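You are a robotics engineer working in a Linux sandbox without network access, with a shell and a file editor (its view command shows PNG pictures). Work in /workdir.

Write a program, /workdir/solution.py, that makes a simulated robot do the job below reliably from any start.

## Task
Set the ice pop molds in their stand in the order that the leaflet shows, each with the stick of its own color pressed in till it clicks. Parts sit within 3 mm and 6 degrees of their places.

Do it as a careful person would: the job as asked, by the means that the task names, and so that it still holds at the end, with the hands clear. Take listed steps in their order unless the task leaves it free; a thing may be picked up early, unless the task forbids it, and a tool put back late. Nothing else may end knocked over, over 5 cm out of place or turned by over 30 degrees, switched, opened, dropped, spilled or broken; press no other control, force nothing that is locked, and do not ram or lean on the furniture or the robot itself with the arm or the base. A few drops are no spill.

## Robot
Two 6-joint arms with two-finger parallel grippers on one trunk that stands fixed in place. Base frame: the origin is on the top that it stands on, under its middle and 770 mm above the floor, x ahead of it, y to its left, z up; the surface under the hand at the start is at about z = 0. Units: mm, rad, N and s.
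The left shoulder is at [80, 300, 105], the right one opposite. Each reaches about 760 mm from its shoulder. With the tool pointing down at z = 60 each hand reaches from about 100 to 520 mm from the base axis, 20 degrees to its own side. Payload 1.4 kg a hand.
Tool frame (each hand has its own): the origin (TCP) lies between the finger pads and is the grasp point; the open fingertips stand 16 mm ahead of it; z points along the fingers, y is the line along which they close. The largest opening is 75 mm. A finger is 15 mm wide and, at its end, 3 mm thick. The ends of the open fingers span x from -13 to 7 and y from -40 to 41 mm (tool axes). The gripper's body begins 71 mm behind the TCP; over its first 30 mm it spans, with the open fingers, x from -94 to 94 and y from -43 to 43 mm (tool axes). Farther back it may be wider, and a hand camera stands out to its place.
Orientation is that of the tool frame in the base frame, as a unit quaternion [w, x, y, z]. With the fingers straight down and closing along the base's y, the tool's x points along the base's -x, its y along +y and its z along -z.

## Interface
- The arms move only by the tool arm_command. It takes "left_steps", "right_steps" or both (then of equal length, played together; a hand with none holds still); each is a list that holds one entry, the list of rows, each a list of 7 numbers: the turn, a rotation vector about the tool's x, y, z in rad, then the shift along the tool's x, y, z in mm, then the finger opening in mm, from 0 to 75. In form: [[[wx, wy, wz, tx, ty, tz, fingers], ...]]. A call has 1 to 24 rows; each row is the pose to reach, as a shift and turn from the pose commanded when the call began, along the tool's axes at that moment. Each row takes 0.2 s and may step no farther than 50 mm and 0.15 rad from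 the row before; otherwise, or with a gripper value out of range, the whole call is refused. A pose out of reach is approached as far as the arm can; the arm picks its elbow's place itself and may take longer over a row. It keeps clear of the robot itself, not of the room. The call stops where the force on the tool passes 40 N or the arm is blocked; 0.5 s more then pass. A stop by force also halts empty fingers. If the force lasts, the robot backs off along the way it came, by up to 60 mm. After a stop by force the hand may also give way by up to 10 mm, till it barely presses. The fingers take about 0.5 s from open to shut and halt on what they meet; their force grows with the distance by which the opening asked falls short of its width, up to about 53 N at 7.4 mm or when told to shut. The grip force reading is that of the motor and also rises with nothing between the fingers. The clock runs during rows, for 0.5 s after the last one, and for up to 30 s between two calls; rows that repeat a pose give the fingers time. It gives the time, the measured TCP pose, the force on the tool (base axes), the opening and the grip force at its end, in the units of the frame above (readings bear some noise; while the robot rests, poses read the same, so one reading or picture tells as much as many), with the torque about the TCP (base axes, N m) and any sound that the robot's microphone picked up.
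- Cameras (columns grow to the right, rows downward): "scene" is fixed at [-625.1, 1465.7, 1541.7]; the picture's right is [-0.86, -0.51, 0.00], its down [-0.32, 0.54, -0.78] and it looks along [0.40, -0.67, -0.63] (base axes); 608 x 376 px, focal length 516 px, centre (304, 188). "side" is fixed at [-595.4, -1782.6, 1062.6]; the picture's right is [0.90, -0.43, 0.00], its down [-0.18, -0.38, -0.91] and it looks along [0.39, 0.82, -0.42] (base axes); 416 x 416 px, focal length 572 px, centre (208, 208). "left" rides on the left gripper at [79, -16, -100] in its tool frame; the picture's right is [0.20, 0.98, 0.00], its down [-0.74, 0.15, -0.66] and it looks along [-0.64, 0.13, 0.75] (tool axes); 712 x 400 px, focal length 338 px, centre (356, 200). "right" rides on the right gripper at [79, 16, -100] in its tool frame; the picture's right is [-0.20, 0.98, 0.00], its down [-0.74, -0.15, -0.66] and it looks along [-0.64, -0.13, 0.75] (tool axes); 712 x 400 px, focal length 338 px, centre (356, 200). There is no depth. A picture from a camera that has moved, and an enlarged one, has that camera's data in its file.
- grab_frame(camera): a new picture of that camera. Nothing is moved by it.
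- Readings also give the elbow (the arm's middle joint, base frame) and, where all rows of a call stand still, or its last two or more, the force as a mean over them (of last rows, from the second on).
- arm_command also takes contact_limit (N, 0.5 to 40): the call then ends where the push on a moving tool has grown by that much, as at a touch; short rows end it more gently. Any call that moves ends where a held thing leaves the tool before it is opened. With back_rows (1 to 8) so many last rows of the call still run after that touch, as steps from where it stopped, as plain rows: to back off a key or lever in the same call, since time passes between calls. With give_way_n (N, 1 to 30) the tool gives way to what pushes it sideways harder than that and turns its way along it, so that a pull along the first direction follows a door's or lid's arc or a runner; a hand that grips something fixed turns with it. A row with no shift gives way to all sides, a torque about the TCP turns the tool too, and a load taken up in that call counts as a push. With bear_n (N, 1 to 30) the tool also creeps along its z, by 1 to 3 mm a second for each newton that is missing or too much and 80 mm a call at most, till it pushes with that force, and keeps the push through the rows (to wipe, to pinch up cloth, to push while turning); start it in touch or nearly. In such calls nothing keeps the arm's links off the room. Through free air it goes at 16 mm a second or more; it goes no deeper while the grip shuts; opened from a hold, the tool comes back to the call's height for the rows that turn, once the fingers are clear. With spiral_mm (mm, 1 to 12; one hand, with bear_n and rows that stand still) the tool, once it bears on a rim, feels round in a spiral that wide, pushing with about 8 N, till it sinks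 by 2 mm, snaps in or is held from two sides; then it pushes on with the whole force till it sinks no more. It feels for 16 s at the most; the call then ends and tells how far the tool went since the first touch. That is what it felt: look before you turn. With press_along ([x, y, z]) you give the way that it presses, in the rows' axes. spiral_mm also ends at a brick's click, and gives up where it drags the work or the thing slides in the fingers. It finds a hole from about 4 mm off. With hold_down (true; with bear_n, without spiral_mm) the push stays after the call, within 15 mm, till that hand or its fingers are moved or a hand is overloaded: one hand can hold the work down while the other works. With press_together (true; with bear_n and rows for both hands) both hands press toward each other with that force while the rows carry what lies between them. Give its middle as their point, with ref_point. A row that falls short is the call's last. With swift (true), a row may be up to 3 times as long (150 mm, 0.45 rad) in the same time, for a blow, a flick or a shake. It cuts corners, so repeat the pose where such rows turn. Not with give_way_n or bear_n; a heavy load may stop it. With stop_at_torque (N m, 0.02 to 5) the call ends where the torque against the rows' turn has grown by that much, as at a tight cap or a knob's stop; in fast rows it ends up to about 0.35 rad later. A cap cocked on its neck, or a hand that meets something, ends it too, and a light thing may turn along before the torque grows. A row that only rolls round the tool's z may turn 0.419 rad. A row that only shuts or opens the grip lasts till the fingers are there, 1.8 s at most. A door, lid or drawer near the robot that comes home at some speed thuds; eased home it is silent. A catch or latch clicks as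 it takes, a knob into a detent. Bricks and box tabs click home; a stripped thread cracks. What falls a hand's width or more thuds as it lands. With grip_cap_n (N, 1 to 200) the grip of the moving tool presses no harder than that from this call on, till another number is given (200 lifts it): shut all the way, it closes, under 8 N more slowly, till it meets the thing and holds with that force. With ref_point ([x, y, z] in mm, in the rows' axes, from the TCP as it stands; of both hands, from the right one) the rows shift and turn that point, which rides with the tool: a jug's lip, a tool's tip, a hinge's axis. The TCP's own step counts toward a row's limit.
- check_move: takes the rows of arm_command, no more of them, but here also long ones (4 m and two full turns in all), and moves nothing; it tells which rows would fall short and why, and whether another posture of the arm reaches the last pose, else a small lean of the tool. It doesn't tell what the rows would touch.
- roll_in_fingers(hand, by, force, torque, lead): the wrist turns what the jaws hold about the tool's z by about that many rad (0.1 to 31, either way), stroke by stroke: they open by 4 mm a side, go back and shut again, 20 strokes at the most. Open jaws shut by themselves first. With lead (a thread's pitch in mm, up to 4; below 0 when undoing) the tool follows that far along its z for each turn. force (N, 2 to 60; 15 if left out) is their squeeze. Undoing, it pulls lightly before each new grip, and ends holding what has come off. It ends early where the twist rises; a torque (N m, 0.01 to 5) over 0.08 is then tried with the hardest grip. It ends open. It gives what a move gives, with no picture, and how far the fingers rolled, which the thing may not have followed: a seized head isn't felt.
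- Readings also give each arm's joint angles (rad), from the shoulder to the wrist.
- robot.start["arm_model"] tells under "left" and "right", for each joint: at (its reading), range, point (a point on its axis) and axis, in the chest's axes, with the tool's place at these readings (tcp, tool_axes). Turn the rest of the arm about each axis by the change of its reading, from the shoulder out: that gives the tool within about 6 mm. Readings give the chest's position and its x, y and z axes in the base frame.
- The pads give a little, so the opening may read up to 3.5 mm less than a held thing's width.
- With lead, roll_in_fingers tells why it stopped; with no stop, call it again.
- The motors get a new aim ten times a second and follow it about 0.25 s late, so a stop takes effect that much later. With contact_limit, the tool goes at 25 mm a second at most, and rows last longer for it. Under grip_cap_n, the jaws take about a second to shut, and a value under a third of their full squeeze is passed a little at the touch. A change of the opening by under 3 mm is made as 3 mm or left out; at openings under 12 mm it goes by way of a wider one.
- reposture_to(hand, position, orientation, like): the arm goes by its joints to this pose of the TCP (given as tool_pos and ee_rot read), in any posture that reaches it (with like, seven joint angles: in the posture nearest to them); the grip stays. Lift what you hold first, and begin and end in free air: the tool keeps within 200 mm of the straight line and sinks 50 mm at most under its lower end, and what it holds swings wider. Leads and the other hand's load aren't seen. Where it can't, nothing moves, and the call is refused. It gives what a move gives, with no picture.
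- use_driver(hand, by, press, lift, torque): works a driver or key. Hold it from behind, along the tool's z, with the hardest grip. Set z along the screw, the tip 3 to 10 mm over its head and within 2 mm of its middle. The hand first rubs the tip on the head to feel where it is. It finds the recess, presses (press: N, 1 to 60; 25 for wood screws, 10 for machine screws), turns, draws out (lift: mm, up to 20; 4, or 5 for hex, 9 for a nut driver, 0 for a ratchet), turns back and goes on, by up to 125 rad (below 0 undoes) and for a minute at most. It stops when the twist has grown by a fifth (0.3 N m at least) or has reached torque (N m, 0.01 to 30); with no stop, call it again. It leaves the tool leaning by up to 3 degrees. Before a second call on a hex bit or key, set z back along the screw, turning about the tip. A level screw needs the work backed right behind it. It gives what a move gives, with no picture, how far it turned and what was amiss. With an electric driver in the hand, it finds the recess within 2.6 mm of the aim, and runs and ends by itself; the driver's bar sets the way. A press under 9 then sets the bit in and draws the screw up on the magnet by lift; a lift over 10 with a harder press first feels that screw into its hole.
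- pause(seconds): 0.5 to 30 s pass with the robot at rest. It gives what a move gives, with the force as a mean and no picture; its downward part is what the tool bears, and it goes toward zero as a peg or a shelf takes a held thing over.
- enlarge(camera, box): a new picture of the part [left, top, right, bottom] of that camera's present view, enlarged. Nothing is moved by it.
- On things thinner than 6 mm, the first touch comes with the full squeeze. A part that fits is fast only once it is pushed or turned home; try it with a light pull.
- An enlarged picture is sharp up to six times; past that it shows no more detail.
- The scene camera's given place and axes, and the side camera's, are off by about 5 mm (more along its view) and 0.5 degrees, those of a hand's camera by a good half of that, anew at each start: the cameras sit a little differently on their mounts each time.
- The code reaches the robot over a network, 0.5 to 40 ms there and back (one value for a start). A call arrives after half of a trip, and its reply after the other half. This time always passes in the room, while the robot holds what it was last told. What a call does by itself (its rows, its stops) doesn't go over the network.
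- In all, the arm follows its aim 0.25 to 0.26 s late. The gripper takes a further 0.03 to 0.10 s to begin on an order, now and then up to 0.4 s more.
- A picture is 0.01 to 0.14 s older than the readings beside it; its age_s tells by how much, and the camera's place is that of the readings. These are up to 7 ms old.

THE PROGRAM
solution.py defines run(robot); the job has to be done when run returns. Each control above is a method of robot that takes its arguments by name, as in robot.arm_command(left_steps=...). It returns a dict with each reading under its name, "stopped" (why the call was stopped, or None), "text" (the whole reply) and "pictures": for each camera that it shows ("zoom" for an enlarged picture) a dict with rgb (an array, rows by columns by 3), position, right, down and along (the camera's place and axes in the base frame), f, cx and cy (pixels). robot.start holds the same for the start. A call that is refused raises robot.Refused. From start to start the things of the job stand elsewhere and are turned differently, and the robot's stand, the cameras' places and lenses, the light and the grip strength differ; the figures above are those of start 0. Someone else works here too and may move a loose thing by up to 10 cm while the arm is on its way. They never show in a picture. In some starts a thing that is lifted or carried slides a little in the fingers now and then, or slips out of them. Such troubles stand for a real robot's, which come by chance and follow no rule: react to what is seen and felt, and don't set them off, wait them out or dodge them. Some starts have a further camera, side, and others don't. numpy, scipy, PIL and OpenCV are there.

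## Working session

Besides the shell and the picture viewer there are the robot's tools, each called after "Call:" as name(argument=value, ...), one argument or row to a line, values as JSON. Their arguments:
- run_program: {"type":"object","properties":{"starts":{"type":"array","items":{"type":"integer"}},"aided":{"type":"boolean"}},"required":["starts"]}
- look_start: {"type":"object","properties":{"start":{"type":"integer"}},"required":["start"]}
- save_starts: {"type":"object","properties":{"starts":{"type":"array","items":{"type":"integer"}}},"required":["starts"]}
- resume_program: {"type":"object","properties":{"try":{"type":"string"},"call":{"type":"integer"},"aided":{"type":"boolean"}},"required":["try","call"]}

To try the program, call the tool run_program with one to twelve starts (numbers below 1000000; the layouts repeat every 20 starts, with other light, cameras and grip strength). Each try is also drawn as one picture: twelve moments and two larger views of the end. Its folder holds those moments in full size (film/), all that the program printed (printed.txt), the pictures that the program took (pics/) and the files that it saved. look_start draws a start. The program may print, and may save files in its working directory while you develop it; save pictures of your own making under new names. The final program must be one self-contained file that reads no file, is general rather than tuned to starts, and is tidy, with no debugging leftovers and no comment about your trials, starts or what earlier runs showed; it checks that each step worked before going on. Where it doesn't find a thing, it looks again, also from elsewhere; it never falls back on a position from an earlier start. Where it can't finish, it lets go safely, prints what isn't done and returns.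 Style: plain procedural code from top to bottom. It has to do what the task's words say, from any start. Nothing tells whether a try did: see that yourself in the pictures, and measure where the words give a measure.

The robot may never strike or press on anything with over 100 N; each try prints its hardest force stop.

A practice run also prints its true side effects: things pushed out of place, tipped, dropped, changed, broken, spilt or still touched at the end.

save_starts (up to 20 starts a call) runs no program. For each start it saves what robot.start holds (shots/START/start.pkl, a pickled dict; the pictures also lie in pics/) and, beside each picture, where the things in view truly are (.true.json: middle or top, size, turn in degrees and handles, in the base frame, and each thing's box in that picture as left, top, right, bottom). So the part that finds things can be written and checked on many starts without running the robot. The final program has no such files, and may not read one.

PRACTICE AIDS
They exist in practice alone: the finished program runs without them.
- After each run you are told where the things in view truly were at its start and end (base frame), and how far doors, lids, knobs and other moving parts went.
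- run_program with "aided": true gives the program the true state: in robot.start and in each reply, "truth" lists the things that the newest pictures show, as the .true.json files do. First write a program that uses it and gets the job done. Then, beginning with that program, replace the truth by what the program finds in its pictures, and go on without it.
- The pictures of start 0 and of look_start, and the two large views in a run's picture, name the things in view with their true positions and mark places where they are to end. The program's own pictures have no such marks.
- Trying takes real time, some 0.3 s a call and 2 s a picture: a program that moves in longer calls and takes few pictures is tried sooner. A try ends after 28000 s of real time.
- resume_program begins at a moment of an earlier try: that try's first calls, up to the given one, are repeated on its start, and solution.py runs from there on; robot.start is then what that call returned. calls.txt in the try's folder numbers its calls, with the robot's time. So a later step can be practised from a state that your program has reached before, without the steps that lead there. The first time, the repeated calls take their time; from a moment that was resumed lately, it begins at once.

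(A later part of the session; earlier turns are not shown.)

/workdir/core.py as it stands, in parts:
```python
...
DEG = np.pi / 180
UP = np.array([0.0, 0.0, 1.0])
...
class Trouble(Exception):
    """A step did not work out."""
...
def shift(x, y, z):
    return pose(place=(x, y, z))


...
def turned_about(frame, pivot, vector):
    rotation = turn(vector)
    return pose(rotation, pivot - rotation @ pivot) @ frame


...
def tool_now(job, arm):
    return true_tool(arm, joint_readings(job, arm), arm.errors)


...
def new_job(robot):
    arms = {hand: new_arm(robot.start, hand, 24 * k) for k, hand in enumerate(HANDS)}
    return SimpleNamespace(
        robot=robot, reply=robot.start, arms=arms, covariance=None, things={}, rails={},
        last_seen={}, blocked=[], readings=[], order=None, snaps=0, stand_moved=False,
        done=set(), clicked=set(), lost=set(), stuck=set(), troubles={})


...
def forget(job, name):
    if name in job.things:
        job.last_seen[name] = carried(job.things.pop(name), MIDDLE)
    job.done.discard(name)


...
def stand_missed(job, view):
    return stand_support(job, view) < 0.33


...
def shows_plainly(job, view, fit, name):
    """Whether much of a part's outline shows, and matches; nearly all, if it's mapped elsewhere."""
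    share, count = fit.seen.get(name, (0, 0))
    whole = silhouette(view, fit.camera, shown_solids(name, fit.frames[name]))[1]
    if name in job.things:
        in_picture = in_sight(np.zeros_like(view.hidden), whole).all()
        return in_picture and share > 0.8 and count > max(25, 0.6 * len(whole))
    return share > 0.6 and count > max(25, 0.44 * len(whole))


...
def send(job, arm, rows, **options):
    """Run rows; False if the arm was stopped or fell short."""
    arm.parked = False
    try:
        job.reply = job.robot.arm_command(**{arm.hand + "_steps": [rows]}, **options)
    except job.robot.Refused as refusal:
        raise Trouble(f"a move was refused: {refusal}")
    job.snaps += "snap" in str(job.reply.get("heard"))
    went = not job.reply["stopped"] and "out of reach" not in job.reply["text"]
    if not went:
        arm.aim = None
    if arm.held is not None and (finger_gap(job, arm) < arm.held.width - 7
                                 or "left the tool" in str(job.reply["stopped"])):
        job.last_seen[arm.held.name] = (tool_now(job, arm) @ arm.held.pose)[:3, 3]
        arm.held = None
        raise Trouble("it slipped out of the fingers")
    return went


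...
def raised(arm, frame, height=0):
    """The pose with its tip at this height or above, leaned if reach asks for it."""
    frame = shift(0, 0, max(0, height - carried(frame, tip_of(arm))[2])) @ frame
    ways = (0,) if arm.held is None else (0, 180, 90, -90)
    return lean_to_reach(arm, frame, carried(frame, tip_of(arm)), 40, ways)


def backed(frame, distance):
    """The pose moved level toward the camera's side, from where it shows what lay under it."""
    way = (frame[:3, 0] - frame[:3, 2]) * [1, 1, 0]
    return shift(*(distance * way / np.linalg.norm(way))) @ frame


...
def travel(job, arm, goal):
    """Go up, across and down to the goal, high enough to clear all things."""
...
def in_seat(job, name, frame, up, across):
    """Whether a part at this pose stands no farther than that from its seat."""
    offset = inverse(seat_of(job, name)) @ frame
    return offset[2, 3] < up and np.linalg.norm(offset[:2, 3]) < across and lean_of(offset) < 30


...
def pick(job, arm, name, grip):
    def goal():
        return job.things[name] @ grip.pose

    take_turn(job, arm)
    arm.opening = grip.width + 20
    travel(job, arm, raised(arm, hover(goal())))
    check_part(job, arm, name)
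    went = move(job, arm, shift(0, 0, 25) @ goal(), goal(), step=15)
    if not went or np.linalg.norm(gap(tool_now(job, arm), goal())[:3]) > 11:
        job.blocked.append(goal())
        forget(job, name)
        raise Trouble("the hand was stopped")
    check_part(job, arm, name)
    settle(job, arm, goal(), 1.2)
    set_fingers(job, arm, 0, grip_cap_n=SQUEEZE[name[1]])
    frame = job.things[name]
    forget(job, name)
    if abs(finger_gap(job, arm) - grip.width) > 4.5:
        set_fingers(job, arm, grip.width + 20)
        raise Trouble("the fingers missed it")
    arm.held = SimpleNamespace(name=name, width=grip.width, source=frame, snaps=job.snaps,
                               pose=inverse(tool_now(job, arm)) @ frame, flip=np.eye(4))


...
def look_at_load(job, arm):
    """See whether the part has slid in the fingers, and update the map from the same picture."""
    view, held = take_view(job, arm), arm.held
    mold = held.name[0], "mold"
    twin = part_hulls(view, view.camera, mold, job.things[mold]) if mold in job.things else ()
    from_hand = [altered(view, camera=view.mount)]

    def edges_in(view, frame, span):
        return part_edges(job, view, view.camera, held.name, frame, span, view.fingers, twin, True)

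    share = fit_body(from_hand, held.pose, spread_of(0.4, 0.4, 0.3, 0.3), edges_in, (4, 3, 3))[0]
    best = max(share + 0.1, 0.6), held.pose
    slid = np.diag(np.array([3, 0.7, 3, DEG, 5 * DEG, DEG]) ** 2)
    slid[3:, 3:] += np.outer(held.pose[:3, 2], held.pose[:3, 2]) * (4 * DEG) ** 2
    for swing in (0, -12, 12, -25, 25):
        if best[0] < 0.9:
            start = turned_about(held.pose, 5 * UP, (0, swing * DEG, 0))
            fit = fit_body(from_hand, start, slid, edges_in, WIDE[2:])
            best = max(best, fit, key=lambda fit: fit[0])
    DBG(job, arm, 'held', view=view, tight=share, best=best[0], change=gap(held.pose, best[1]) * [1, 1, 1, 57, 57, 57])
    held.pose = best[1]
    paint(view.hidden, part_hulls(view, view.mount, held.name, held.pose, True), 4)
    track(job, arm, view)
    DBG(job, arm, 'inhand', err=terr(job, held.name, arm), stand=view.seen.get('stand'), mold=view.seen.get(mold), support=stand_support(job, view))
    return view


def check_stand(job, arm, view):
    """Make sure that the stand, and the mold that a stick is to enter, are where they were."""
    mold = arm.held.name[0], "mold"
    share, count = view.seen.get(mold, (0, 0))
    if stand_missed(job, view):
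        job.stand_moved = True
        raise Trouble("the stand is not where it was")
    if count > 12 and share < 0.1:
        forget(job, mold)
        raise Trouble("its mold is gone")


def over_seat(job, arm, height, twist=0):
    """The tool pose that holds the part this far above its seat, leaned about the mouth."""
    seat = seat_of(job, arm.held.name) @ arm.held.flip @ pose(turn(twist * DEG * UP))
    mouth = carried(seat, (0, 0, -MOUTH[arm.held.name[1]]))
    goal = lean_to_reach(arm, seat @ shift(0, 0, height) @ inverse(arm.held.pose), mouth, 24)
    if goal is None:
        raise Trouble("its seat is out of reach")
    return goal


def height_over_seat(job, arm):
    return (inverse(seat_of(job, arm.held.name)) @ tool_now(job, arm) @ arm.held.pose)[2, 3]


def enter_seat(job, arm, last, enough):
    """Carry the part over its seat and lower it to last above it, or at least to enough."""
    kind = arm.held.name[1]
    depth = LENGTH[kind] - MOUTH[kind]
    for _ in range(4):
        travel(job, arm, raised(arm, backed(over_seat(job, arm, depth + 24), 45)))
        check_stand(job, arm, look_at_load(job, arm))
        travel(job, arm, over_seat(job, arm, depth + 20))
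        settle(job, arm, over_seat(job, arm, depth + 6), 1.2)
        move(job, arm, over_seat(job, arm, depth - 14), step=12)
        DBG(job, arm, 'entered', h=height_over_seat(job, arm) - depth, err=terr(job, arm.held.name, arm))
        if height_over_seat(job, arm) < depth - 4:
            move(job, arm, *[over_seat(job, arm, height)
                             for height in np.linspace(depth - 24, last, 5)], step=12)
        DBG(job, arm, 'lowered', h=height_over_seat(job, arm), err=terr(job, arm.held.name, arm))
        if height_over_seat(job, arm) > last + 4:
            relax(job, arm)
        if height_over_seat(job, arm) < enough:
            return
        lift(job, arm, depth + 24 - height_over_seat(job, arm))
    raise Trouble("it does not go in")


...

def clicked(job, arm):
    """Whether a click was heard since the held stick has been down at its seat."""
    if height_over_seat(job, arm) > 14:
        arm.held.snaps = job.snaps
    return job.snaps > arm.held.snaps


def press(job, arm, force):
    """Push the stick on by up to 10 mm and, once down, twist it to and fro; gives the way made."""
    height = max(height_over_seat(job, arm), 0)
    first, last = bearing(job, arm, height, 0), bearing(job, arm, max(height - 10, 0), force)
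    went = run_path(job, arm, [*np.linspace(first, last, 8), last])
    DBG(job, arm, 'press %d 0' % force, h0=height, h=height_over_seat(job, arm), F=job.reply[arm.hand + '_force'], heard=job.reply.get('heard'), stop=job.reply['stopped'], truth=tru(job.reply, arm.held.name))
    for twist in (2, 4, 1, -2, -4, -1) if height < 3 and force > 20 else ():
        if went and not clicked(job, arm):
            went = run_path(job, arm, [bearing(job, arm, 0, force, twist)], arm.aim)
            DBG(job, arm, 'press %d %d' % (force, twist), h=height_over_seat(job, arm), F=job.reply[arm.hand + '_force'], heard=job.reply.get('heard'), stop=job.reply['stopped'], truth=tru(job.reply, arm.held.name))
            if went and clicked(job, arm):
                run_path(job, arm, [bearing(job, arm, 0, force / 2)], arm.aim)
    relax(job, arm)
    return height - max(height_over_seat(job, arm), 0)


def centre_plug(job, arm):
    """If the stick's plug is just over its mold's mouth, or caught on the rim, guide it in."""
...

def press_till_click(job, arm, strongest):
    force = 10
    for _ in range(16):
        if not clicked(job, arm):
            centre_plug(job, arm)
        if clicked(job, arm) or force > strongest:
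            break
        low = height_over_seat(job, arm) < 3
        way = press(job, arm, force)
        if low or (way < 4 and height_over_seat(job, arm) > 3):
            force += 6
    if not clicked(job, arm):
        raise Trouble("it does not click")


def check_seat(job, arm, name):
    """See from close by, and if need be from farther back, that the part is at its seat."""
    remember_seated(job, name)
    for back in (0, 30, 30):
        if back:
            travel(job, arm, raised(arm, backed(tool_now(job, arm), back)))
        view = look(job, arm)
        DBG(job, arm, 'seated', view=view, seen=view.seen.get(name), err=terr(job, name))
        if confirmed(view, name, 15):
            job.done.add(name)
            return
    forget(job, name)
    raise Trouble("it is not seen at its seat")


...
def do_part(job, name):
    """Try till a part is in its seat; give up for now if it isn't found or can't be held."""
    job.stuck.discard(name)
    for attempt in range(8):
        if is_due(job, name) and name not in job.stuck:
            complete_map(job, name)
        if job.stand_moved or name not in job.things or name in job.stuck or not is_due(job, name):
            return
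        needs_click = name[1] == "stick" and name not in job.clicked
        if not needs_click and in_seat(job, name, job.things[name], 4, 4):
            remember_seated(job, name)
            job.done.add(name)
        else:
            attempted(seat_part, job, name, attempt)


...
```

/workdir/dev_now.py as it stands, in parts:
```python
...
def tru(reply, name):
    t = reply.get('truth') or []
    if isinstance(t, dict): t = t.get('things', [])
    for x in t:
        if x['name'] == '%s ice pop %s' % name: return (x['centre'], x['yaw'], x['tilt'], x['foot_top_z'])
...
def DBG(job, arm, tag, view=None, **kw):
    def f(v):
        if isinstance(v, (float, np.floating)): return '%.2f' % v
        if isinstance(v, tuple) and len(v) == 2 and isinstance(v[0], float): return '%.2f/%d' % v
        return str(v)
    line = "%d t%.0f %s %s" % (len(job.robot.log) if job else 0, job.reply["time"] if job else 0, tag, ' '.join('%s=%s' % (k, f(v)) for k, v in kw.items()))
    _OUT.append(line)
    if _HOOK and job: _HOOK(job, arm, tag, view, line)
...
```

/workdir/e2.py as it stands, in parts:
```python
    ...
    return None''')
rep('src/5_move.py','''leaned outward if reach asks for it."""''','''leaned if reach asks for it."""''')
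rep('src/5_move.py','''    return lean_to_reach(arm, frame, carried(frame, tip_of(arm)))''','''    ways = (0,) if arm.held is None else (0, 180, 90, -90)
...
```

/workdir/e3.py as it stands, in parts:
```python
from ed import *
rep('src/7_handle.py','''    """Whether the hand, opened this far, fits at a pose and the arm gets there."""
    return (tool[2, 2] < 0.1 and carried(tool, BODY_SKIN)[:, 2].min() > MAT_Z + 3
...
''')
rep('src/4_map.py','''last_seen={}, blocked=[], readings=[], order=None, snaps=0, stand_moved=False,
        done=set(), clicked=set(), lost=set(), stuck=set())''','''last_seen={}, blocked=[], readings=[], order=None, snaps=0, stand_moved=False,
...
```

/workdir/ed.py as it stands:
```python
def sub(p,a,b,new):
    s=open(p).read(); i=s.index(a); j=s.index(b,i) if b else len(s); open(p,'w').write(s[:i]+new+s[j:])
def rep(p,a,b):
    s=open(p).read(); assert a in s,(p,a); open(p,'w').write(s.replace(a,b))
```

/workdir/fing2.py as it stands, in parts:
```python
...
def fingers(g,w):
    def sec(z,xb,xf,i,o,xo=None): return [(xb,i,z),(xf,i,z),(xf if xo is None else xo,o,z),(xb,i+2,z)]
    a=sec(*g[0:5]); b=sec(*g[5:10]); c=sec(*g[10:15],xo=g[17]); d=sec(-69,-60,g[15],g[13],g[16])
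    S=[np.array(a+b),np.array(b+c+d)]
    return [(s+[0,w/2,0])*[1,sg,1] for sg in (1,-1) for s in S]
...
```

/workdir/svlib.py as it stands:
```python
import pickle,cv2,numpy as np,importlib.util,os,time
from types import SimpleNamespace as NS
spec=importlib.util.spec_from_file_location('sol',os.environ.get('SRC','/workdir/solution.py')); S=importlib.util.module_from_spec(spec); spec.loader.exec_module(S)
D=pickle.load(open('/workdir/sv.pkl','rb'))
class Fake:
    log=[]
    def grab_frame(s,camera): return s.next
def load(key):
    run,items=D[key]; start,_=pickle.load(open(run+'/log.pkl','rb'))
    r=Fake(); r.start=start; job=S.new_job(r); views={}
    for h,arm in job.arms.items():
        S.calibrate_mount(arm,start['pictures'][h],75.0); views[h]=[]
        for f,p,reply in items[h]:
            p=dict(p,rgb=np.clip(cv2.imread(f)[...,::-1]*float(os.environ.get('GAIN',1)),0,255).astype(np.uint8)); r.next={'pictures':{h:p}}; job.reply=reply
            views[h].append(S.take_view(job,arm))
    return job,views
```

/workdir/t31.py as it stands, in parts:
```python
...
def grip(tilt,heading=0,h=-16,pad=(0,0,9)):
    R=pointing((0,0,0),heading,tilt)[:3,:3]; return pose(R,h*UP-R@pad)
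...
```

```bash
cd /workdir; python3 - <<'EOF'
from ed import *
p='src/7_handle.py'
rep(p,'''    for swing in (0, -12, 12, -25, 25):
        if best[0] < 0.9:
            start = turned_about(held.pose, 5 * UP, (0, swing * DEG, 0))
''','''    for swing, slide in product((0, -12, 12, -25, 25), (0, 7, 14, 21)):
        if best[0] < 0.9:
            start = turned_about(held.pose @ shift(0, 0, -slide), 5 * UP, (0, swing * DEG, 0))
''')
EOF
./build.sh; cat core.py devhead.py > dev_now.py; export OMP_NUM_THREADS=1; V=1 python3 u4.py dev_now.py 049_start96 049_start95 049_start81
```

```text
red mold        0.0(0.99/1.09)  1.2(0.59/0.99)  1.2(0.53/0.99)  1.1(0.47/0.99)  1.2(0.28/0.99)  1.3(0.36/0.99)  1.1(0.20/0.98)
orange mold     0.0(1.00/1.10)  0.7(0.60/1.00)  0.7(0.53/1.00)  0.7(0.37/1.00)  0.7(0.28/1.00)  0.7(0.35/1.00)  0.9(0.06/0.98)
yellow mold     0.0(0.97/1.07)  2.2(0.72/0.99)  2.2(0.53/1.00)  2.2(0.48/0.99)  2.2(0.37/0.99)  2.1(0.34/0.99)  2.3(0.23/0.98)
green mold      0.0(0.97/1.07)  1.2(0.56/0.98)  1.2(0.52/0.99)  1.1(0.39/0.98)  1.2(0.31/0.99)  1.2(0.50/1.00)  1.0(0.14/0.99)
teal mold       0.0(0.97/1.07)  1.6(0.56/0.99)  1.6(0.43/0.99)  1.6(0.25/0.99)  1.6(0.22/0.99)  1.5(0.27/1.00)  1.8(0.03/0.95)
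blue mold       0.0(1.00/1.10)  0.9(0.58/1.00)  0.9(0.53/0.98)  1.0(0.48/1.00)  0.9(0.34/1.00)  0.8(0.41/1.00)  1.1(0.24/0.99)
purple mold     0.0(1.00/1.10)  0.8(0.57/0.99)  0.8(0.52/1.00)  0.8(0.44/0.99)  0.8(0.24/0.99)  0.7(0.37/1.00)  1.0(0.21/0.96)
pink mold       6.2(0.59/1.00)  6.3(0.48/1.00)  6.2(0.41/1.00)  6.2(0.29/1.00)  6.3(0.13/1.00)  6.2(0.48/1.00)  6.0(0.00/1.00)
red stick       0.0(0.89/0.99)  3.0(0.34/0.91)  3.7(0.36/0.91)  3.9(0.44/0.91)  2.8(0.33/0.91)  3.5(0.31/0.91)  7.8(0.16/0.92)
orange stick    0.0(0.83/0.93)  1.2(0.34/0.89)  2.2(0.33/0.90)  2.7(0.35/0.90)  1.7(0.30/0.90)  1.1(0.33/0.88)  1.8(0.08/0.89)
yellow stick    0.0(0.73/0.83)  4.4(0.15/0.77)  5.9(0.16/0.79)  5.1(0.17/0.78)  3.6(0.25/0.79)  4.5(0.17/0.77)  5.0(0.05/0.78)
green stick     0.0(0.87/0.97)  3.7(0.12/0.93)  4.4(0.14/0.93)  2.7(0.16/0.94)  3.5(0.21/0.93)  2.6(0.07/0.93)  4.8(0.11/0.93)
teal stick      0.0(0.87/0.97)  3.4(0.36/0.89)  6.3(0.36/0.93)  3.1(0.40/0.88)  3.5(0.31/0.89)  6.1(0.38/0.91)  5.8(0.08/0.91)
blue stick      0.0(0.88/0.98)  1.1(0.24/0.93)  1.0(0.27/0.92)  1.2(0.27/0.93)  1.2(0.32/0.93)  2.0(0.28/0.92)  6.3(0.17/0.92)
purple stick    0.0(0.85/0.95)  4.2(0.22/0.93)  4.8(0.26/0.93)  3.3(0.28/0.91)  3.9(0.21/0.94)  4.2(0.17/0.93)  4.0(0.14/0.94)
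pink stick      0.0(0.82/0.92)  3.7(0.12/0.92)  2.1(0.17/0.92)  2.3(0.12/0.92)  3.4(0.21/0.92)  2.1(0.07/0.92)  4.8(0.07/0.93)
049_start96 mold 0/0: 7 of 8 5/0: 7 of 8 10/0: 7 of 8 15/0: 7 of 8 20/0: 7 of 8 12/10: 7 of 8 6/-20: 7 of 8 t 0.23
049_start96 stick 0/0: 8 of 8 5/0: 3 of 8 10/0: 3 of 8 15/0: 4 of 8 20/0: 3 of 8 12/10: 4 of 8 6/-20: 1 of 8 t 0.23
red mold        0.0(0.87/0.97)  2.7(0.53/0.97)  2.7(0.48/0.96)  2.7(0.42/0.97)  2.7(0.21/0.96)  2.8(0.31/0.98)  2.5(0.02/0.97)
orange mold     0.0(0.99/1.09)  1.7(0.56/0.99)  1.7(0.50/0.99)  1.8(0.37/1.00)  1.7(0.22/0.99)  1.8(0.29/1.00)  1.6(0.00/1.00)
yellow mold     0.0(0.99/1.09)  1.5(0.55/1.00)  1.6(0.49/1.00)  1.5(0.33/1.00)  1.5(0.21/1.00)  1.6(0.30/1.00)  1.5(0.00/1.00)
green mold      0.0(0.89/0.99)  2.3(0.54/0.98)  2.3(0.50/0.99)  2.3(0.29/0.99)  2.3(0.20/0.98)  2.4(0.50/0.98)  2.2(0.16/1.00)
teal mold       0.0(0.99/1.09)  1.9(0.52/0.99)  1.7(0.49/0.90)  1.9(0.23/0.99)  1.9(0.22/0.99)  2.0(0.33/0.99)  2.0(0.04/0.99)
blue mold       0.0(1.00/1.10)  1.5(0.56/1.00)  1.5(0.50/1.00)  1.4(0.45/1.00)  1.4(0.23/1.00)  1.5(0.40/1.00)  1.3(0.06/1.00)
purple mold     0.0(0.96/1.06)  1.9(0.51/0.97)  1.9(0.47/0.97)  1.9(0.42/0.97)  1.9(0.21/0.97)  2.0(0.37/0.96)  1.6(0.00/0.98)
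pink mold       0.0(1.00/1.10)  0.2(0.58/0.98)  0.3(0.50/0.99)  0.2(0.43/0.98)  0.2(0.32/0.98)  0.3(0.39/0.99)  0.2(0.09/0.97)
red stick       0.0(0.92/1.02)  2.7(0.31/0.94)  2.8(0.35/0.94)  3.1(0.34/0.94)  2.5(0.29/0.94)  2.2(0.44/0.95)  4.9(0.10/0.98)
orange stick    0.0(0.87/0.97)  2.9(0.31/0.92)  3.4(0.30/0.90)  3.6(0.41/0.92)  4.1(0.29/0.90)  4.0(0.43/0.90)  7.6(0.17/0.92)
yellow stick    0.0(0.84/0.94)  2.8(0.25/0.90)  3.4(0.30/0.90)  3.0(0.29/0.90)  3.6(0.35/0.90)  3.2(0.30/0.91)  3.8(0.08/0.92)
green stick     0.0(1.00/1.10)  3.7(0.28/1.00)  4.3(0.17/1.00)  3.9(0.10/1.00)  3.7(0.07/0.98)  5.2(0.09/0.98)  3.5(0.10/0.90)
teal stick      0.0(0.90/1.00)  2.1(0.33/0.90)  2.1(0.42/0.92)  2.1(0.29/0.93)  2.1(0.29/0.93)  2.2(0.42/0.91)  4.4(0.10/0.96)
blue stick      0.0(0.88/0.98)  0.9(0.18/0.90)  1.0(0.18/0.93)  1.3(0.26/0.93)  1.8(0.22/0.93)  1.5(0.19/0.90)  5.1(0.12/0.94)
purple stick    0.0(0.97/1.07)  2.1(0.35/0.97)  3.9(0.21/1.00)  3.7(0.18/1.00)  3.4(0.15/1.00)  2.9(0.19/0.99)  1.1(0.10/0.94)
pink stick      0.0(0.94/1.04)  1.5(0.23/0.90)  3.0(0.16/0.92)  3.0(0.11/0.92)  2.7(0.16/0.92)  2.8(0.13/0.90)  1.4(0.08/0.92)
049_start95 mold 0/0: 8 of 8 5/0: 8 of 8 10/0: 8 of 8 15/0: 8 of 8 20/0: 8 of 8 12/10: 8 of 8 6/-20: 8 of 8 t 0.21
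049_start95 stick 0/0: 8 of 8 5/0: 7 of 8 10/0: 3 of 8 15/0: 4 of 8 20/0: 4 of 8 12/10: 5 of 8 6/-20: 2 of 8 t 0.21
red mold        6.1(0.67/1.00)  6.1(0.49/1.00)  6.0(0.41/1.00)  6.0(0.24/1.00)  6.1(0.21/1.00)  6.0(0.27/1.00)  6.0(0.01/1.00)
orange mold     0.0(1.00/1.10)  1.5(0.70/1.00)  1.5(0.51/1.00)  1.5(0.37/1.00)  1.5(0.24/1.00)  1.4(0.34/1.00)  1.6(0.04/1.00)
yellow mold     0.0(1.00/1.10)  1.3(0.71/0.99)  1.3(0.50/0.99)  1.3(0.45/0.99)  1.3(0.31/0.98)  1.2(0.36/0.99)  1.5(0.22/1.00)
green mold      0.0(0.98/1.08)  2.1(0.69/0.99)  2.1(0.50/0.99)  2.1(0.43/0.99)  2.1(0.28/0.99)  2.2(0.25/1.00)  2.1(0.04/0.99)
teal mold       0.0(0.99/1.09)  0.9(0.62/1.00)  0.8(0.47/1.00)  0.9(0.45/1.00)  0.8(0.24/1.00)  0.7(0.33/0.99)  1.1(0.17/0.97)
blue mold       0.0(1.00/1.10)  1.1(0.72/1.00)  1.1(0.51/1.00)  1.2(0.47/1.00)  1.2(0.27/1.00)  1.0(0.33/1.00)  1.4(0.19/1.00)
purple mold     0.0(0.98/1.08)  0.2(0.57/0.99)  0.2(0.49/0.98)  0.1(0.44/0.99)  0.2(0.37/0.99)  0.2(0.32/0.97)  0.3(0.16/0.97)
pink mold       2.3(0.75/0.98)  2.2(0.52/0.99)  2.2(0.45/0.99)  2.3(0.28/0.99)  2.2(0.18/0.99)  2.3(0.54/0.99)  2.0(0.03/0.99)
red stick       0.0(0.89/0.99)  3.5(0.31/0.97)  4.0(0.33/0.96)  4.2(0.41/0.96)  3.7(0.27/0.95)  2.8(0.33/0.95)  5.8(0.11/0.93)
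orange stick    0.0(0.84/0.94)  3.9(0.24/0.93)  4.3(0.24/0.93)  5.0(0.23/0.93)  3.3(0.27/0.90)  3.1(0.23/0.93)  6.8(0.09/0.93)
yellow stick    0.0(0.85/0.95)  3.1(0.24/0.93)  3.3(0.31/0.93)  2.7(0.26/0.92)  2.8(0.27/0.92)  2.6(0.26/0.93)  8.1(0.11/0.93)
green stick     0.0(0.88/0.98)  2.2(0.14/0.94)  2.8(0.14/0.90)  1.6(0.13/0.92)  2.0(0.19/0.92)  1.9(0.11/0.90)  9.7(0.05/0.90)
teal stick      0.0(0.89/0.99)  3.2(0.33/0.92)  3.2(0.35/0.92)  3.3(0.41/0.92)  3.0(0.29/0.92)  2.6(0.38/0.92)  5.6(0.10/0.96)
blue stick      0.0(0.84/0.94)  1.8(0.23/0.92)  2.2(0.25/0.92)  1.7(0.24/0.92)  1.6(0.31/0.91)  1.8(0.25/0.93)  7.3(0.07/0.92)
purple stick    0.0(0.83/0.93)  3.5(0.23/0.90)  4.0(0.22/0.92)  3.2(0.20/0.91)  3.4(0.23/0.90)  3.1(0.20/0.91)  8.9(0.10/0.91)
pink stick      0.0(0.85/0.95)  3.6(0.22/0.92)  4.0(0.14/0.95)  4.5(0.17/0.95)  3.4(0.23/0.92)  3.9(0.16/0.92) 10.1(0.09/0.91)
049_start81 mold 0/0: 7 of 8 5/0: 7 of 8 10/0: 7 of 8 15/0: 7 of 8 20/0: 7 of 8 12/10: 7 of 8 6/-20: 7 of 8 t 0.21
049_start81 stick 0/0: 8 of 8 5/0: 2 of 8 10/0: 2 of 8 15/0: 3 of 8 20/0: 4 of 8 12/10: 5 of 8 6/-20: 0 of 8 t 0.21
```

```bash
cd /workdir; python3 - <<'EOF'
from ed import *
p='src/7_handle.py'
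rep(p,'for swing, slide in product((0, -12, 12, -25, 25), (0, 7, 14, 21)):','for slide, swing in product((0, 7, 14, 21), (0, -12, 12, -25, 25)):')
EOF
./build.sh; cat core.py devhead.py > dev_now.py; export OMP_NUM_THREADS=1; V=1 python3 u4.py dev_now.py 049_start96 049_start95 049_start81 | grep stick; cmp solution.py final_v2.py && echo solution is v2
```

```text
red stick       0.0(0.89/0.99)  3.0(0.34/0.91)  3.7(0.36/0.91)  3.9(0.44/0.91)  2.8(0.33/0.91)  3.5(0.31/0.91)  3.6(0.16/0.91)
orange stick    0.0(0.83/0.93)  1.2(0.34/0.89)  2.2(0.33/0.90)  2.7(0.35/0.90)  1.7(0.30/0.90)  1.1(0.33/0.88)  1.8(0.08/0.89)
yellow stick    0.0(0.73/0.83)  4.4(0.15/0.77)  5.9(0.16/0.79)  5.1(0.17/0.78)  3.6(0.25/0.79)  4.5(0.17/0.77)  5.0(0.05/0.78)
green stick     0.0(0.87/0.97)  3.7(0.12/0.93)  4.4(0.14/0.93)  2.7(0.16/0.94)  3.5(0.21/0.93)  2.6(0.07/0.93)  4.8(0.11/0.93)
teal stick      0.0(0.87/0.97)  2.4(0.36/0.89)  6.3(0.36/0.93)  3.1(0.40/0.88)  3.5(0.31/0.89)  6.1(0.38/0.91)  5.8(0.08/0.91)
blue stick      0.0(0.88/0.98)  1.1(0.24/0.93)  1.0(0.27/0.92)  1.2(0.27/0.93)  1.2(0.32/0.93)  2.0(0.28/0.92)  0.9(0.17/0.92)
purple stick    0.0(0.85/0.95)  4.2(0.22/0.93)  4.8(0.26/0.93)  3.3(0.28/0.91)  3.9(0.21/0.94)  4.2(0.17/0.93)  4.0(0.14/0.94)
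pink stick      0.0(0.82/0.92)  3.7(0.12/0.92)  2.1(0.17/0.92)  2.3(0.12/0.92)  3.4(0.21/0.92)  2.1(0.07/0.92)  4.8(0.07/0.93)
049_start96 stick 0/0: 8 of 8 5/0: 4 of 8 10/0: 3 of 8 15/0: 4 of 8 20/0: 3 of 8 12/10: 4 of 8 6/-20: 2 of 8 t 0.23
red stick       0.0(0.92/1.02)  2.7(0.31/0.94)  2.8(0.35/0.94)  3.1(0.34/0.94)  2.5(0.29/0.94)  2.2(0.44/0.95)  3.0(0.10/0.94)
orange stick    0.0(0.87/0.97)  2.9(0.31/0.92)  3.4(0.30/0.90)  3.6(0.41/0.92)  3.8(0.29/0.90)  2.5(0.43/0.91)  3.8(0.17/0.92)
yellow stick    0.0(0.84/0.94)  2.8(0.25/0.90)  3.4(0.30/0.90)  3.0(0.29/0.90)  3.6(0.35/0.90)  3.2(0.30/0.91)  3.8(0.08/0.92)
green stick     0.0(1.00/1.10)  3.7(0.28/1.00)  4.3(0.17/1.00)  3.9(0.10/1.00)  3.7(0.07/0.98)  5.2(0.09/0.98)  3.5(0.10/0.90)
teal stick      0.0(0.90/1.00)  2.1(0.33/0.90)  2.1(0.42/0.92)  2.1(0.29/0.93)  2.1(0.29/0.93)  2.2(0.42/0.91)  2.1(0.10/0.93)
blue stick      0.0(0.88/0.98)  0.9(0.18/0.90)  1.0(0.18/0.93)  2.2(0.26/0.94)  1.4(0.22/0.94)  1.5(0.19/0.90)  1.0(0.12/0.93)
purple stick    0.0(0.97/1.07)  2.1(0.35/0.97)  3.9(0.21/1.00)  3.7(0.18/1.00)  3.4(0.15/1.00)  2.9(0.19/0.99)  3.0(0.10/1.00)
pink stick      0.0(0.94/1.04)  0.9(0.23/0.90)  3.0(0.16/0.92)  3.0(0.11/0.92)  2.7(0.16/0.92)  2.8(0.13/0.90)  1.4(0.08/0.92)
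049_start95 stick 0/0: 8 of 8 5/0: 7 of 8 10/0: 3 of 8 15/0: 4 of 8 20/0: 4 of 8 12/10: 6 of 8 6/-20: 5 of 8 t 0.21
red stick       0.0(0.89/0.99)  3.5(0.31/0.97)  4.0(0.33/0.96)  4.2(0.41/0.96)  3.7(0.27/0.95)  2.8(0.33/0.95)  4.4(0.11/0.96)
orange stick    0.0(0.84/0.94)  3.9(0.24/0.93)  4.3(0.24/0.93)  4.3(0.23/0.93)  2.2(0.27/0.91)  2.6(0.23/0.90)  6.8(0.09/0.93)
yellow stick    0.0(0.85/0.95)  3.1(0.24/0.93)  3.3(0.31/0.93)  2.7(0.26/0.92)  2.8(0.27/0.92)  2.6(0.26/0.93)  3.4(0.11/0.93)
green stick     0.0(0.88/0.98)  1.7(0.14/0.95)  2.7(0.14/0.95)  1.6(0.13/0.92)  1.4(0.19/0.94)  2.2(0.11/0.97)  1.9(0.05/0.92)
teal stick      0.0(0.89/0.99)  3.2(0.33/0.92)  3.2(0.35/0.92)  3.3(0.41/0.92)  3.0(0.29/0.92)  2.6(0.38/0.92)  2.8(0.10/0.92)
blue stick      0.0(0.84/0.94)  1.8(0.23/0.92)  2.2(0.25/0.92)  1.7(0.24/0.92)  1.6(0.31/0.91)  1.8(0.25/0.93)  2.3(0.07/0.93)
purple stick    0.0(0.83/0.93)  3.5(0.23/0.90)  4.0(0.22/0.92)  3.2(0.20/0.91)  3.4(0.23/0.90)  3.1(0.20/0.91)  3.8(0.10/0.91)
pink stick      0.0(0.85/0.95)  3.0(0.22/0.95)  3.4(0.14/0.95)  4.6(0.17/0.94)  3.4(0.23/0.92)  2.9(0.16/0.97) 10.1(0.09/0.91)
049_start81 stick 0/0: 8 of 8 5/0: 3 of 8 10/0: 2 of 8 15/0: 3 of 8 20/0: 5 of 8 12/10: 7 of 8 6/-20: 3 of 8 t 0.21
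solution is v2
```

```bash
cd /workdir; python3 - <<'EOF'
from ed import *
p='src/7_handle.py'
sub(p,'def check_stand(job, arm, view):','def over_seat(',"")
rep(p,'''def enter_seat(job, arm, last, enough):''','''def check_stand(job, arm, height):
    """Make sure that the stand, and the mold that a stick is to enter, are where they were."""
    mold = arm.held.name[0], "mold"
    for back in (45, 90):
        travel(job, arm, raised(arm, backed(over_seat(job, arm, height), back)))
        view = look_at_load(job, arm)
        share, count = view.seen.get(mold, (0, 0))
        if not stand_missed(job, view) and (count <= 12 or share >= 0.1):
            return
    if stand_missed(job, view):
        job.stand_moved = True
        raise Trouble("the stand is not where it was")
    forget(job, mold)
    raise Trouble("its mold is gone")


def enter_seat(job, arm, last, enough):''')
rep(p,'''        travel(job, arm, raised(arm, backed(over_seat(job, arm, depth + 24), 45)))
        check_stand(job, arm, look_at_load(job, arm))
''','''        check_stand(job, arm, depth + 24)
''')
rep(p,'''    raise Trouble("it does not go in")''','''    job.stand_moved = True
    raise Trouble("it does not go in")''')
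sub(p,'def clicked(job, arm):','def press(job','''def clicked(job, arm, bottom=0):
    """Whether the held stick has clicked near the bottom of its way, a height over its seat."""
    sunk = arm.held.click_z - tool_now(job, arm)[2, 3]
    return height_over_seat(job, arm) + sunk < bottom + 14


''')
sub(p,'def press_till_click(','def check_seat(','''def press_till_click(job, arm, strongest):
    """Press, and harder where the stick goes no farther, as it may have slid in the fingers."""
    force, bottom = 10, 0
    for _ in range(16):
        if not clicked(job, arm, bottom):
            centre_plug(job, arm)
        if clicked(job, arm, bottom) or force > strongest:
            break
        low = height_over_seat(job, arm) < 3
        way = press(job, arm, force)
        if low or (way < 4 and height_over_seat(job, arm) > 3):
            force, bottom = force + 6, max(height_over_seat(job, arm), 0)
    if not clicked(job, arm, bottom):
        job.stand_moved = True
        raise Trouble("it does not click")


''')
rep(p,'''    arm.held = SimpleNamespace(name=name, width=grip.width, source=frame, snaps=job.snaps,''','''    job.clicked.discard(name)
    arm.held = SimpleNamespace(name=name, width=grip.width, source=frame, click_z=np.inf,''')
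rep(p,'in_seat(job, name, job.things[name], 4, 4)','in_seat(job, name, job.things[name], 4, 20)')
rep('src/5_move.py','''    job.snaps += "snap" in str(job.reply.get("heard"))
''','''    if arm.held is not None and "snap" in str(job.reply.get("heard")):
        arm.held.click_z = tool_now(job, arm)[2, 3]
        DBG(job, arm, 'snap', h=height_over_seat(job, arm), truth=tru(job.reply, arm.held.name))
''')
rep('src/4_map.py','''        last_seen={}, blocked=[], readings=[], order=None, snaps=0, stand_moved=False,''','''        last_seen={}, blocked=[], readings=[], order=None, stand_moved=False,''')
rep('src/4_map.py','return share > 0.6 and count','return share > 0.72 and count')
EOF
grep -n "snaps" src/*.py; ./build.sh; cat core.py devhead.py > dev_now.py; export OMP_NUM_THREADS=1; (SRC=/workdir/dev_now.py python3 t45.py 0 > /tmp/a0.txt 2>&1 &  SRC=/workdir/dev_now.py python3 t45.py 1 > /tmp/a1.txt 2>&1; wait); cat /tmp/a0.txt /tmp/a1.txt | sed 's/ s[0-9].* missing/ missing/' | sort -n
```

```text
4 missing [] err [-2.4 -1.9] [1.1 1.7] 5 1
5 missing [] err [-1.2 -3.1] [5.7 2.6] 5 1
6 missing [('green', 'stick')] err [-2.3  2.3] [2.5 1.8] 5 1
7 missing [] err [5.3 2.6] [2.7 2.1] 6 1
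8 missing [] err [-2.8 -0.9] [4.3 2.6] 6 1
9 missing [] err [ 0.4 -2.7] [2.3 2.4] 5 1
10 missing [] err [4.5 0.6] [1.9 2.3] 5 1
11 missing [] err [ 1.8 -2.7] [3.8 2.4] 6 1
12 missing [] err [-0.1 -2.1] [3.  2.4] 6 1
13 missing [] err [-6.9 -7. ] [5.6 2.8] 5 1
16 missing [] err [-0.5 -2.3] [3.  2.6] 7 1
40 missing [] err [3.1 4.8] [3.9 2.3] 6 1
41 missing [] err [-7.2 -2.4] [2.4 3. ] 4 1
42 missing [] err [0.6 0.5] [1.4 2.3] 6 1
43 missing [] err [7.  2.5] [3.2 2.9] 7 1
53 missing [] err [-8.2 -5. ] [3.9 3.2] 5 1
54 missing [] err [2.9 1.1] [2.7 1.8] 7 1
63 missing [] err [9.1 1.8] [3.2 2.4] 7 1
64 missing [] err [-0.7 -1.4] [1.5 1.6] 7 1
65 missing [] err [-1.7 -3.3] [6.3 2.6] 6 1
70 missing [] err [3.9 2.1] [1.1 1.9] 6 1
73 missing [] err [-8.3 -4.9] [4.5 3.2] 4 1
75 missing [] err [ 0.2 -5.2] [7.  3.4] 8 1
81 missing [] err [-5.9 -0.4] [1.4 1.5] 3 1
95 missing [] err [ 0.5 -7.3] [7.3 3.4] 6 1
96 missing [] err [ 0. -2.] [6.7 3.4] 6 1
```

```bash
cd /workdir; export OMP_NUM_THREADS=1; SRC=/workdir/dev_now.py python3 t45.py 0 6 | cut -c1-900
```

```text
6 s102.20 lock 0.92 count=318 maha=2.14 s102.00 lock 0.94 count=300 maha=5.29 missing [('green', 'stick')] err [-2.3  2.3] [2.5 1.8] 5 1
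0 t36 found washed=False added=[('blue', 'mold')] fits={('blue', 'mold'): (((1.0), 49), ([388.5, 232.7]))}
0 t36 found washed=True added=[] fits={('red', 'stick'): (((0.18421052631578946), 38), ([479.2, 157.5])), ('yellow', 'stick'): (((0.16666666666666666), 18), ([498.1, 167.6])), ('green', 'stick'): (((0.125), 8), ([486.4, 156.3])), ('teal', 'stick'): (((0.23255813953488372), 43), ([517.6, 213.1]))}
0 t36 found washed=False added=[('red', 'mold'), ('yellow', 'mold'), ('green', 'mold'), ('pink', 'mold')] fits={('red', 'mold'): (((0.9714285714285714), 70), ([310.5, 230.6])), ('yellow', 'mold'): (((0.9863013698630136), 73), ([387.7, 306. ])), ('green', 'mold'): (((0.8545454545454545), 55), ([231.8, 229.4])), ('teal', 'mold'): (((1.0), 38), ([310. , 380.5])), ('purple', 'mold'): (((1.0), 23), ([231.7, 304.6])), ('pink', 'mold'): (((0.927536231884058), 69), ([386.5, 382.1]))}
0 t36 found washed=True added=[] fits={('yellow', 'stick'): (((0.25), 16), ([398.5, 324.9])), ('teal', 'mold'): (((1.0), 38), ([309.9, 380.5])), ('purple', 'mold'): (((1.0), 23), ([231.8, 304.7]))}
0 t36 found washed=False added=[('teal', 'mold')] fits={('teal', 'mold'): (((0.9024390243902439), 82), ([309.3, 382.1]))}
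0 t36 found washed=True added=[] fits={('yellow', 'stick'): (((0.07142857142857142), 14), ([437. , 306.9])), ('teal', 'stick'): (((0.16129032258064516), 31), ([322.2, 404.6]))}
0 t36 found washed=False added=[('orange', 'mold'), ('purple', 'mold')] fits={('orange', 'mold'): (((0.9873417721518988), 79), ([230.6, 381.1])), ('purple', 'mold'): (((0.9743589743589743), 78), ([230.3, 306.1]))}
0 t36 found washed=True added=[] fits={('red', 'stick'): (None, ([344.4, 346.1])), ('yellow', 'stick'): (None, ([341.7, 315.7])), ('blue', 'stick'): (((0.21052631578947367), 19), ([379.9, 265.3])), ('pink', 'stick'): (((0.4444444444444444), 9), ([332.1, 355.3]))}
0 t36 found washed=True added=[] fits={('green', 'stick'): (((0.6363636363636364), 11), ([497. , 160.2])), ('blue', 'stick'): (((0.2857142857142857), 28), ([402.6, 254.2]))}
0 t36 found washed=False added=[] fits={('yellow', 'stick'): (((0.4583333333333333), 24), ([ 299.9, -192.9]))}
0 t36 found washed=True added=[] fits={('yellow', 'stick'): (((0.3333333333333333), 24), ([ 300. , -191.2]))}
0 t36 found washed=False added=[('purple', 'stick')] fits={('purple', 'stick'): (((0.8305084745762712), 59), ([ 391.6, -208.9]))}
0 t36 found washed=True added=[] fits={('teal', 'stick'): (((0.3), 20), ([444.6, -79.6]))}
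0 t36 found washed=False added=[('yellow', 'stick'), ('teal', 'stick')] fits={('yellow', 'stick'): (((0.8974358974358975), 39), ([ 315.7, -208.3])), ('green', 'stick'): (((0.5416666666666666), 48), ([ 387.7, -356.9])), ('teal', 'stick'): (((0.8490566037735849), 53), ([ 235.4, -207.9])), ('blue', 'stick'): (((1.0), 36), ([ 317. , -356.5])), ('pink', 'stick'): (((1.0), 23), ([ 237. , -281.9]))}
0 t36 found washed=True added=[('orange', 'stick')] fits={('orange', 'stick'): (((0.7777777777777778), 27), ([ 388.9, -283.3])), ('green', 'stick'): (((0.64), 50), ([ 378.9, -359.1])), ('teal', 'mold'): (((0.09375), 32), ([ 378.2, -338.1])), ('blue', 'stick'): (((1.0), 35), ([ 316.8, -356.3])), ('purple', 'mold'): (((0.0), 22), ([ 237.6, -270.6])), ('pink', 'stick'): (((1.0), 23), ([ 237. , -282.1]))}
0 t36 found washed=False added=[('blue', 'stick')] fits={('green', 'stick'): (((0.34285714285714286), 35), ([ 394.7, -358.1])), ('blue', 'stick'): (((0.9354838709677419), 62), ([ 314.5, -356.5]))}
0 t36 found washed=True added=[] fits={('green', 'mold'): (((0.4583333333333333), 24), ([ 426.1, -362.5])), ('teal', 'stick'): (((0.25), 24), ([ 384.4, -351.3]))}
0 t36 found washed=False added=[('red', 'stick'), ('pink', 'stick')] fits={('red', 'stick'): (((0.9836065573770492), 61), ([ 235.5, -356.2])), ('green', 'stick'): (((0.5517241379310345), 29), ([ 389.4, -357.8])), ('pink', 'stick'): (((0.9166666666666666), 60), ([ 235.2, -281.9]))}
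0 t36 found washed=True added=[] fits={('blue', 'mold'): (((0.10526315789473684), 19), ([ 361.4, -420.9])), ('purple', 'mold'): (((0.0), 9), ([ 231.2, -282.8]))}
0 t36 found washed=False added=[] fits={('green', 'stick'): (((0.6744186046511628), 43), ([ 388.5, -356.8]))}
0 t36 found washed=True added=[] fits={('orange', 'mold'): (((0.0), 13), ([ 447.3, -261.4])), ('green', 'mold'): (((0.3103448275862069), 29), ([ 427.7, -364.1])), ('teal', 'stick'): (((0.1891891891891892), 37), ([ 395.9, -333.4])), ('purple', 'mold'): (((0.3333333333333333), 18), ([ 427.3, -211.4])), ('pink', 'stick'): (((0.14814814814814814), 27), ([ 404.7, -256.5]))}
{('green', 'mold'): [-0.5, -1.5], ('purple', 'mold'): [-1.8, -1.7], ('orange', 'mold'): [-2.0, -1.8], ('red', 'mold'): [-0.3, -0.6], ('teal', 'mold'): [-1.8, -0.7], ('blue', 'mold'): [-0.1, -0.1], ('yellow', 'mold'): [-1.7, 0.1], ('pink', 'mold'): [-2.5, 0.6], ('red', 'stick'): [2.0, 1.6], ('pink', 'stick'): [1.6, 0.9], ('teal', 'stick'): [1.5, 0.3], ('blue', 'stick'): [2.1, 1.7], ('yellow', 'stick'): [1.7, -0.1], ('orange', 'stick'): [0.0, 1.3], ('purple', 'stick'): [0.4, 0.2], 'stand': [1.5, -0.3]}
```

```bash
cd /workdir; export OMP_NUM_THREADS=1; cat > t54.py <<'EOF'
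from svlib import *
job,views=load('6')
out=[]
for v in views['right']:
    m=v.maps['green']; ys,xs=np.nonzero(m>0.5)
    n,l,st,c=cv2.connectedComponentsWithStats(cv2.morphologyEx((m>0.5).astype(np.uint8),cv2.MORPH_CLOSE,np.ones((9,9))))
    if n<2: continue
    k=1+st[1:,4].argmax(); x,y=c[k].astype(int)
    x0,y0=np.clip(x-70,0,712-140),np.clip(y-70,0,400-140)
    a=v.image[y0:y0+140,x0:x0+140].astype(np.uint8)[...,::-1]
    b=np.dstack([v.washed_maps['green']*255,m*255,m*255]).astype(np.uint8)[y0:y0+140,x0:x0+140]
    out.append(cv2.resize(np.vstack([a,b]),None,fx=2,fy=2,interpolation=cv2.INTER_NEAREST))
cv2.imwrite('v/a.png',np.hstack(out))
EOF
SRC=/workdir/dev_now.py python3 t54.py
```

```text
(no output)
```

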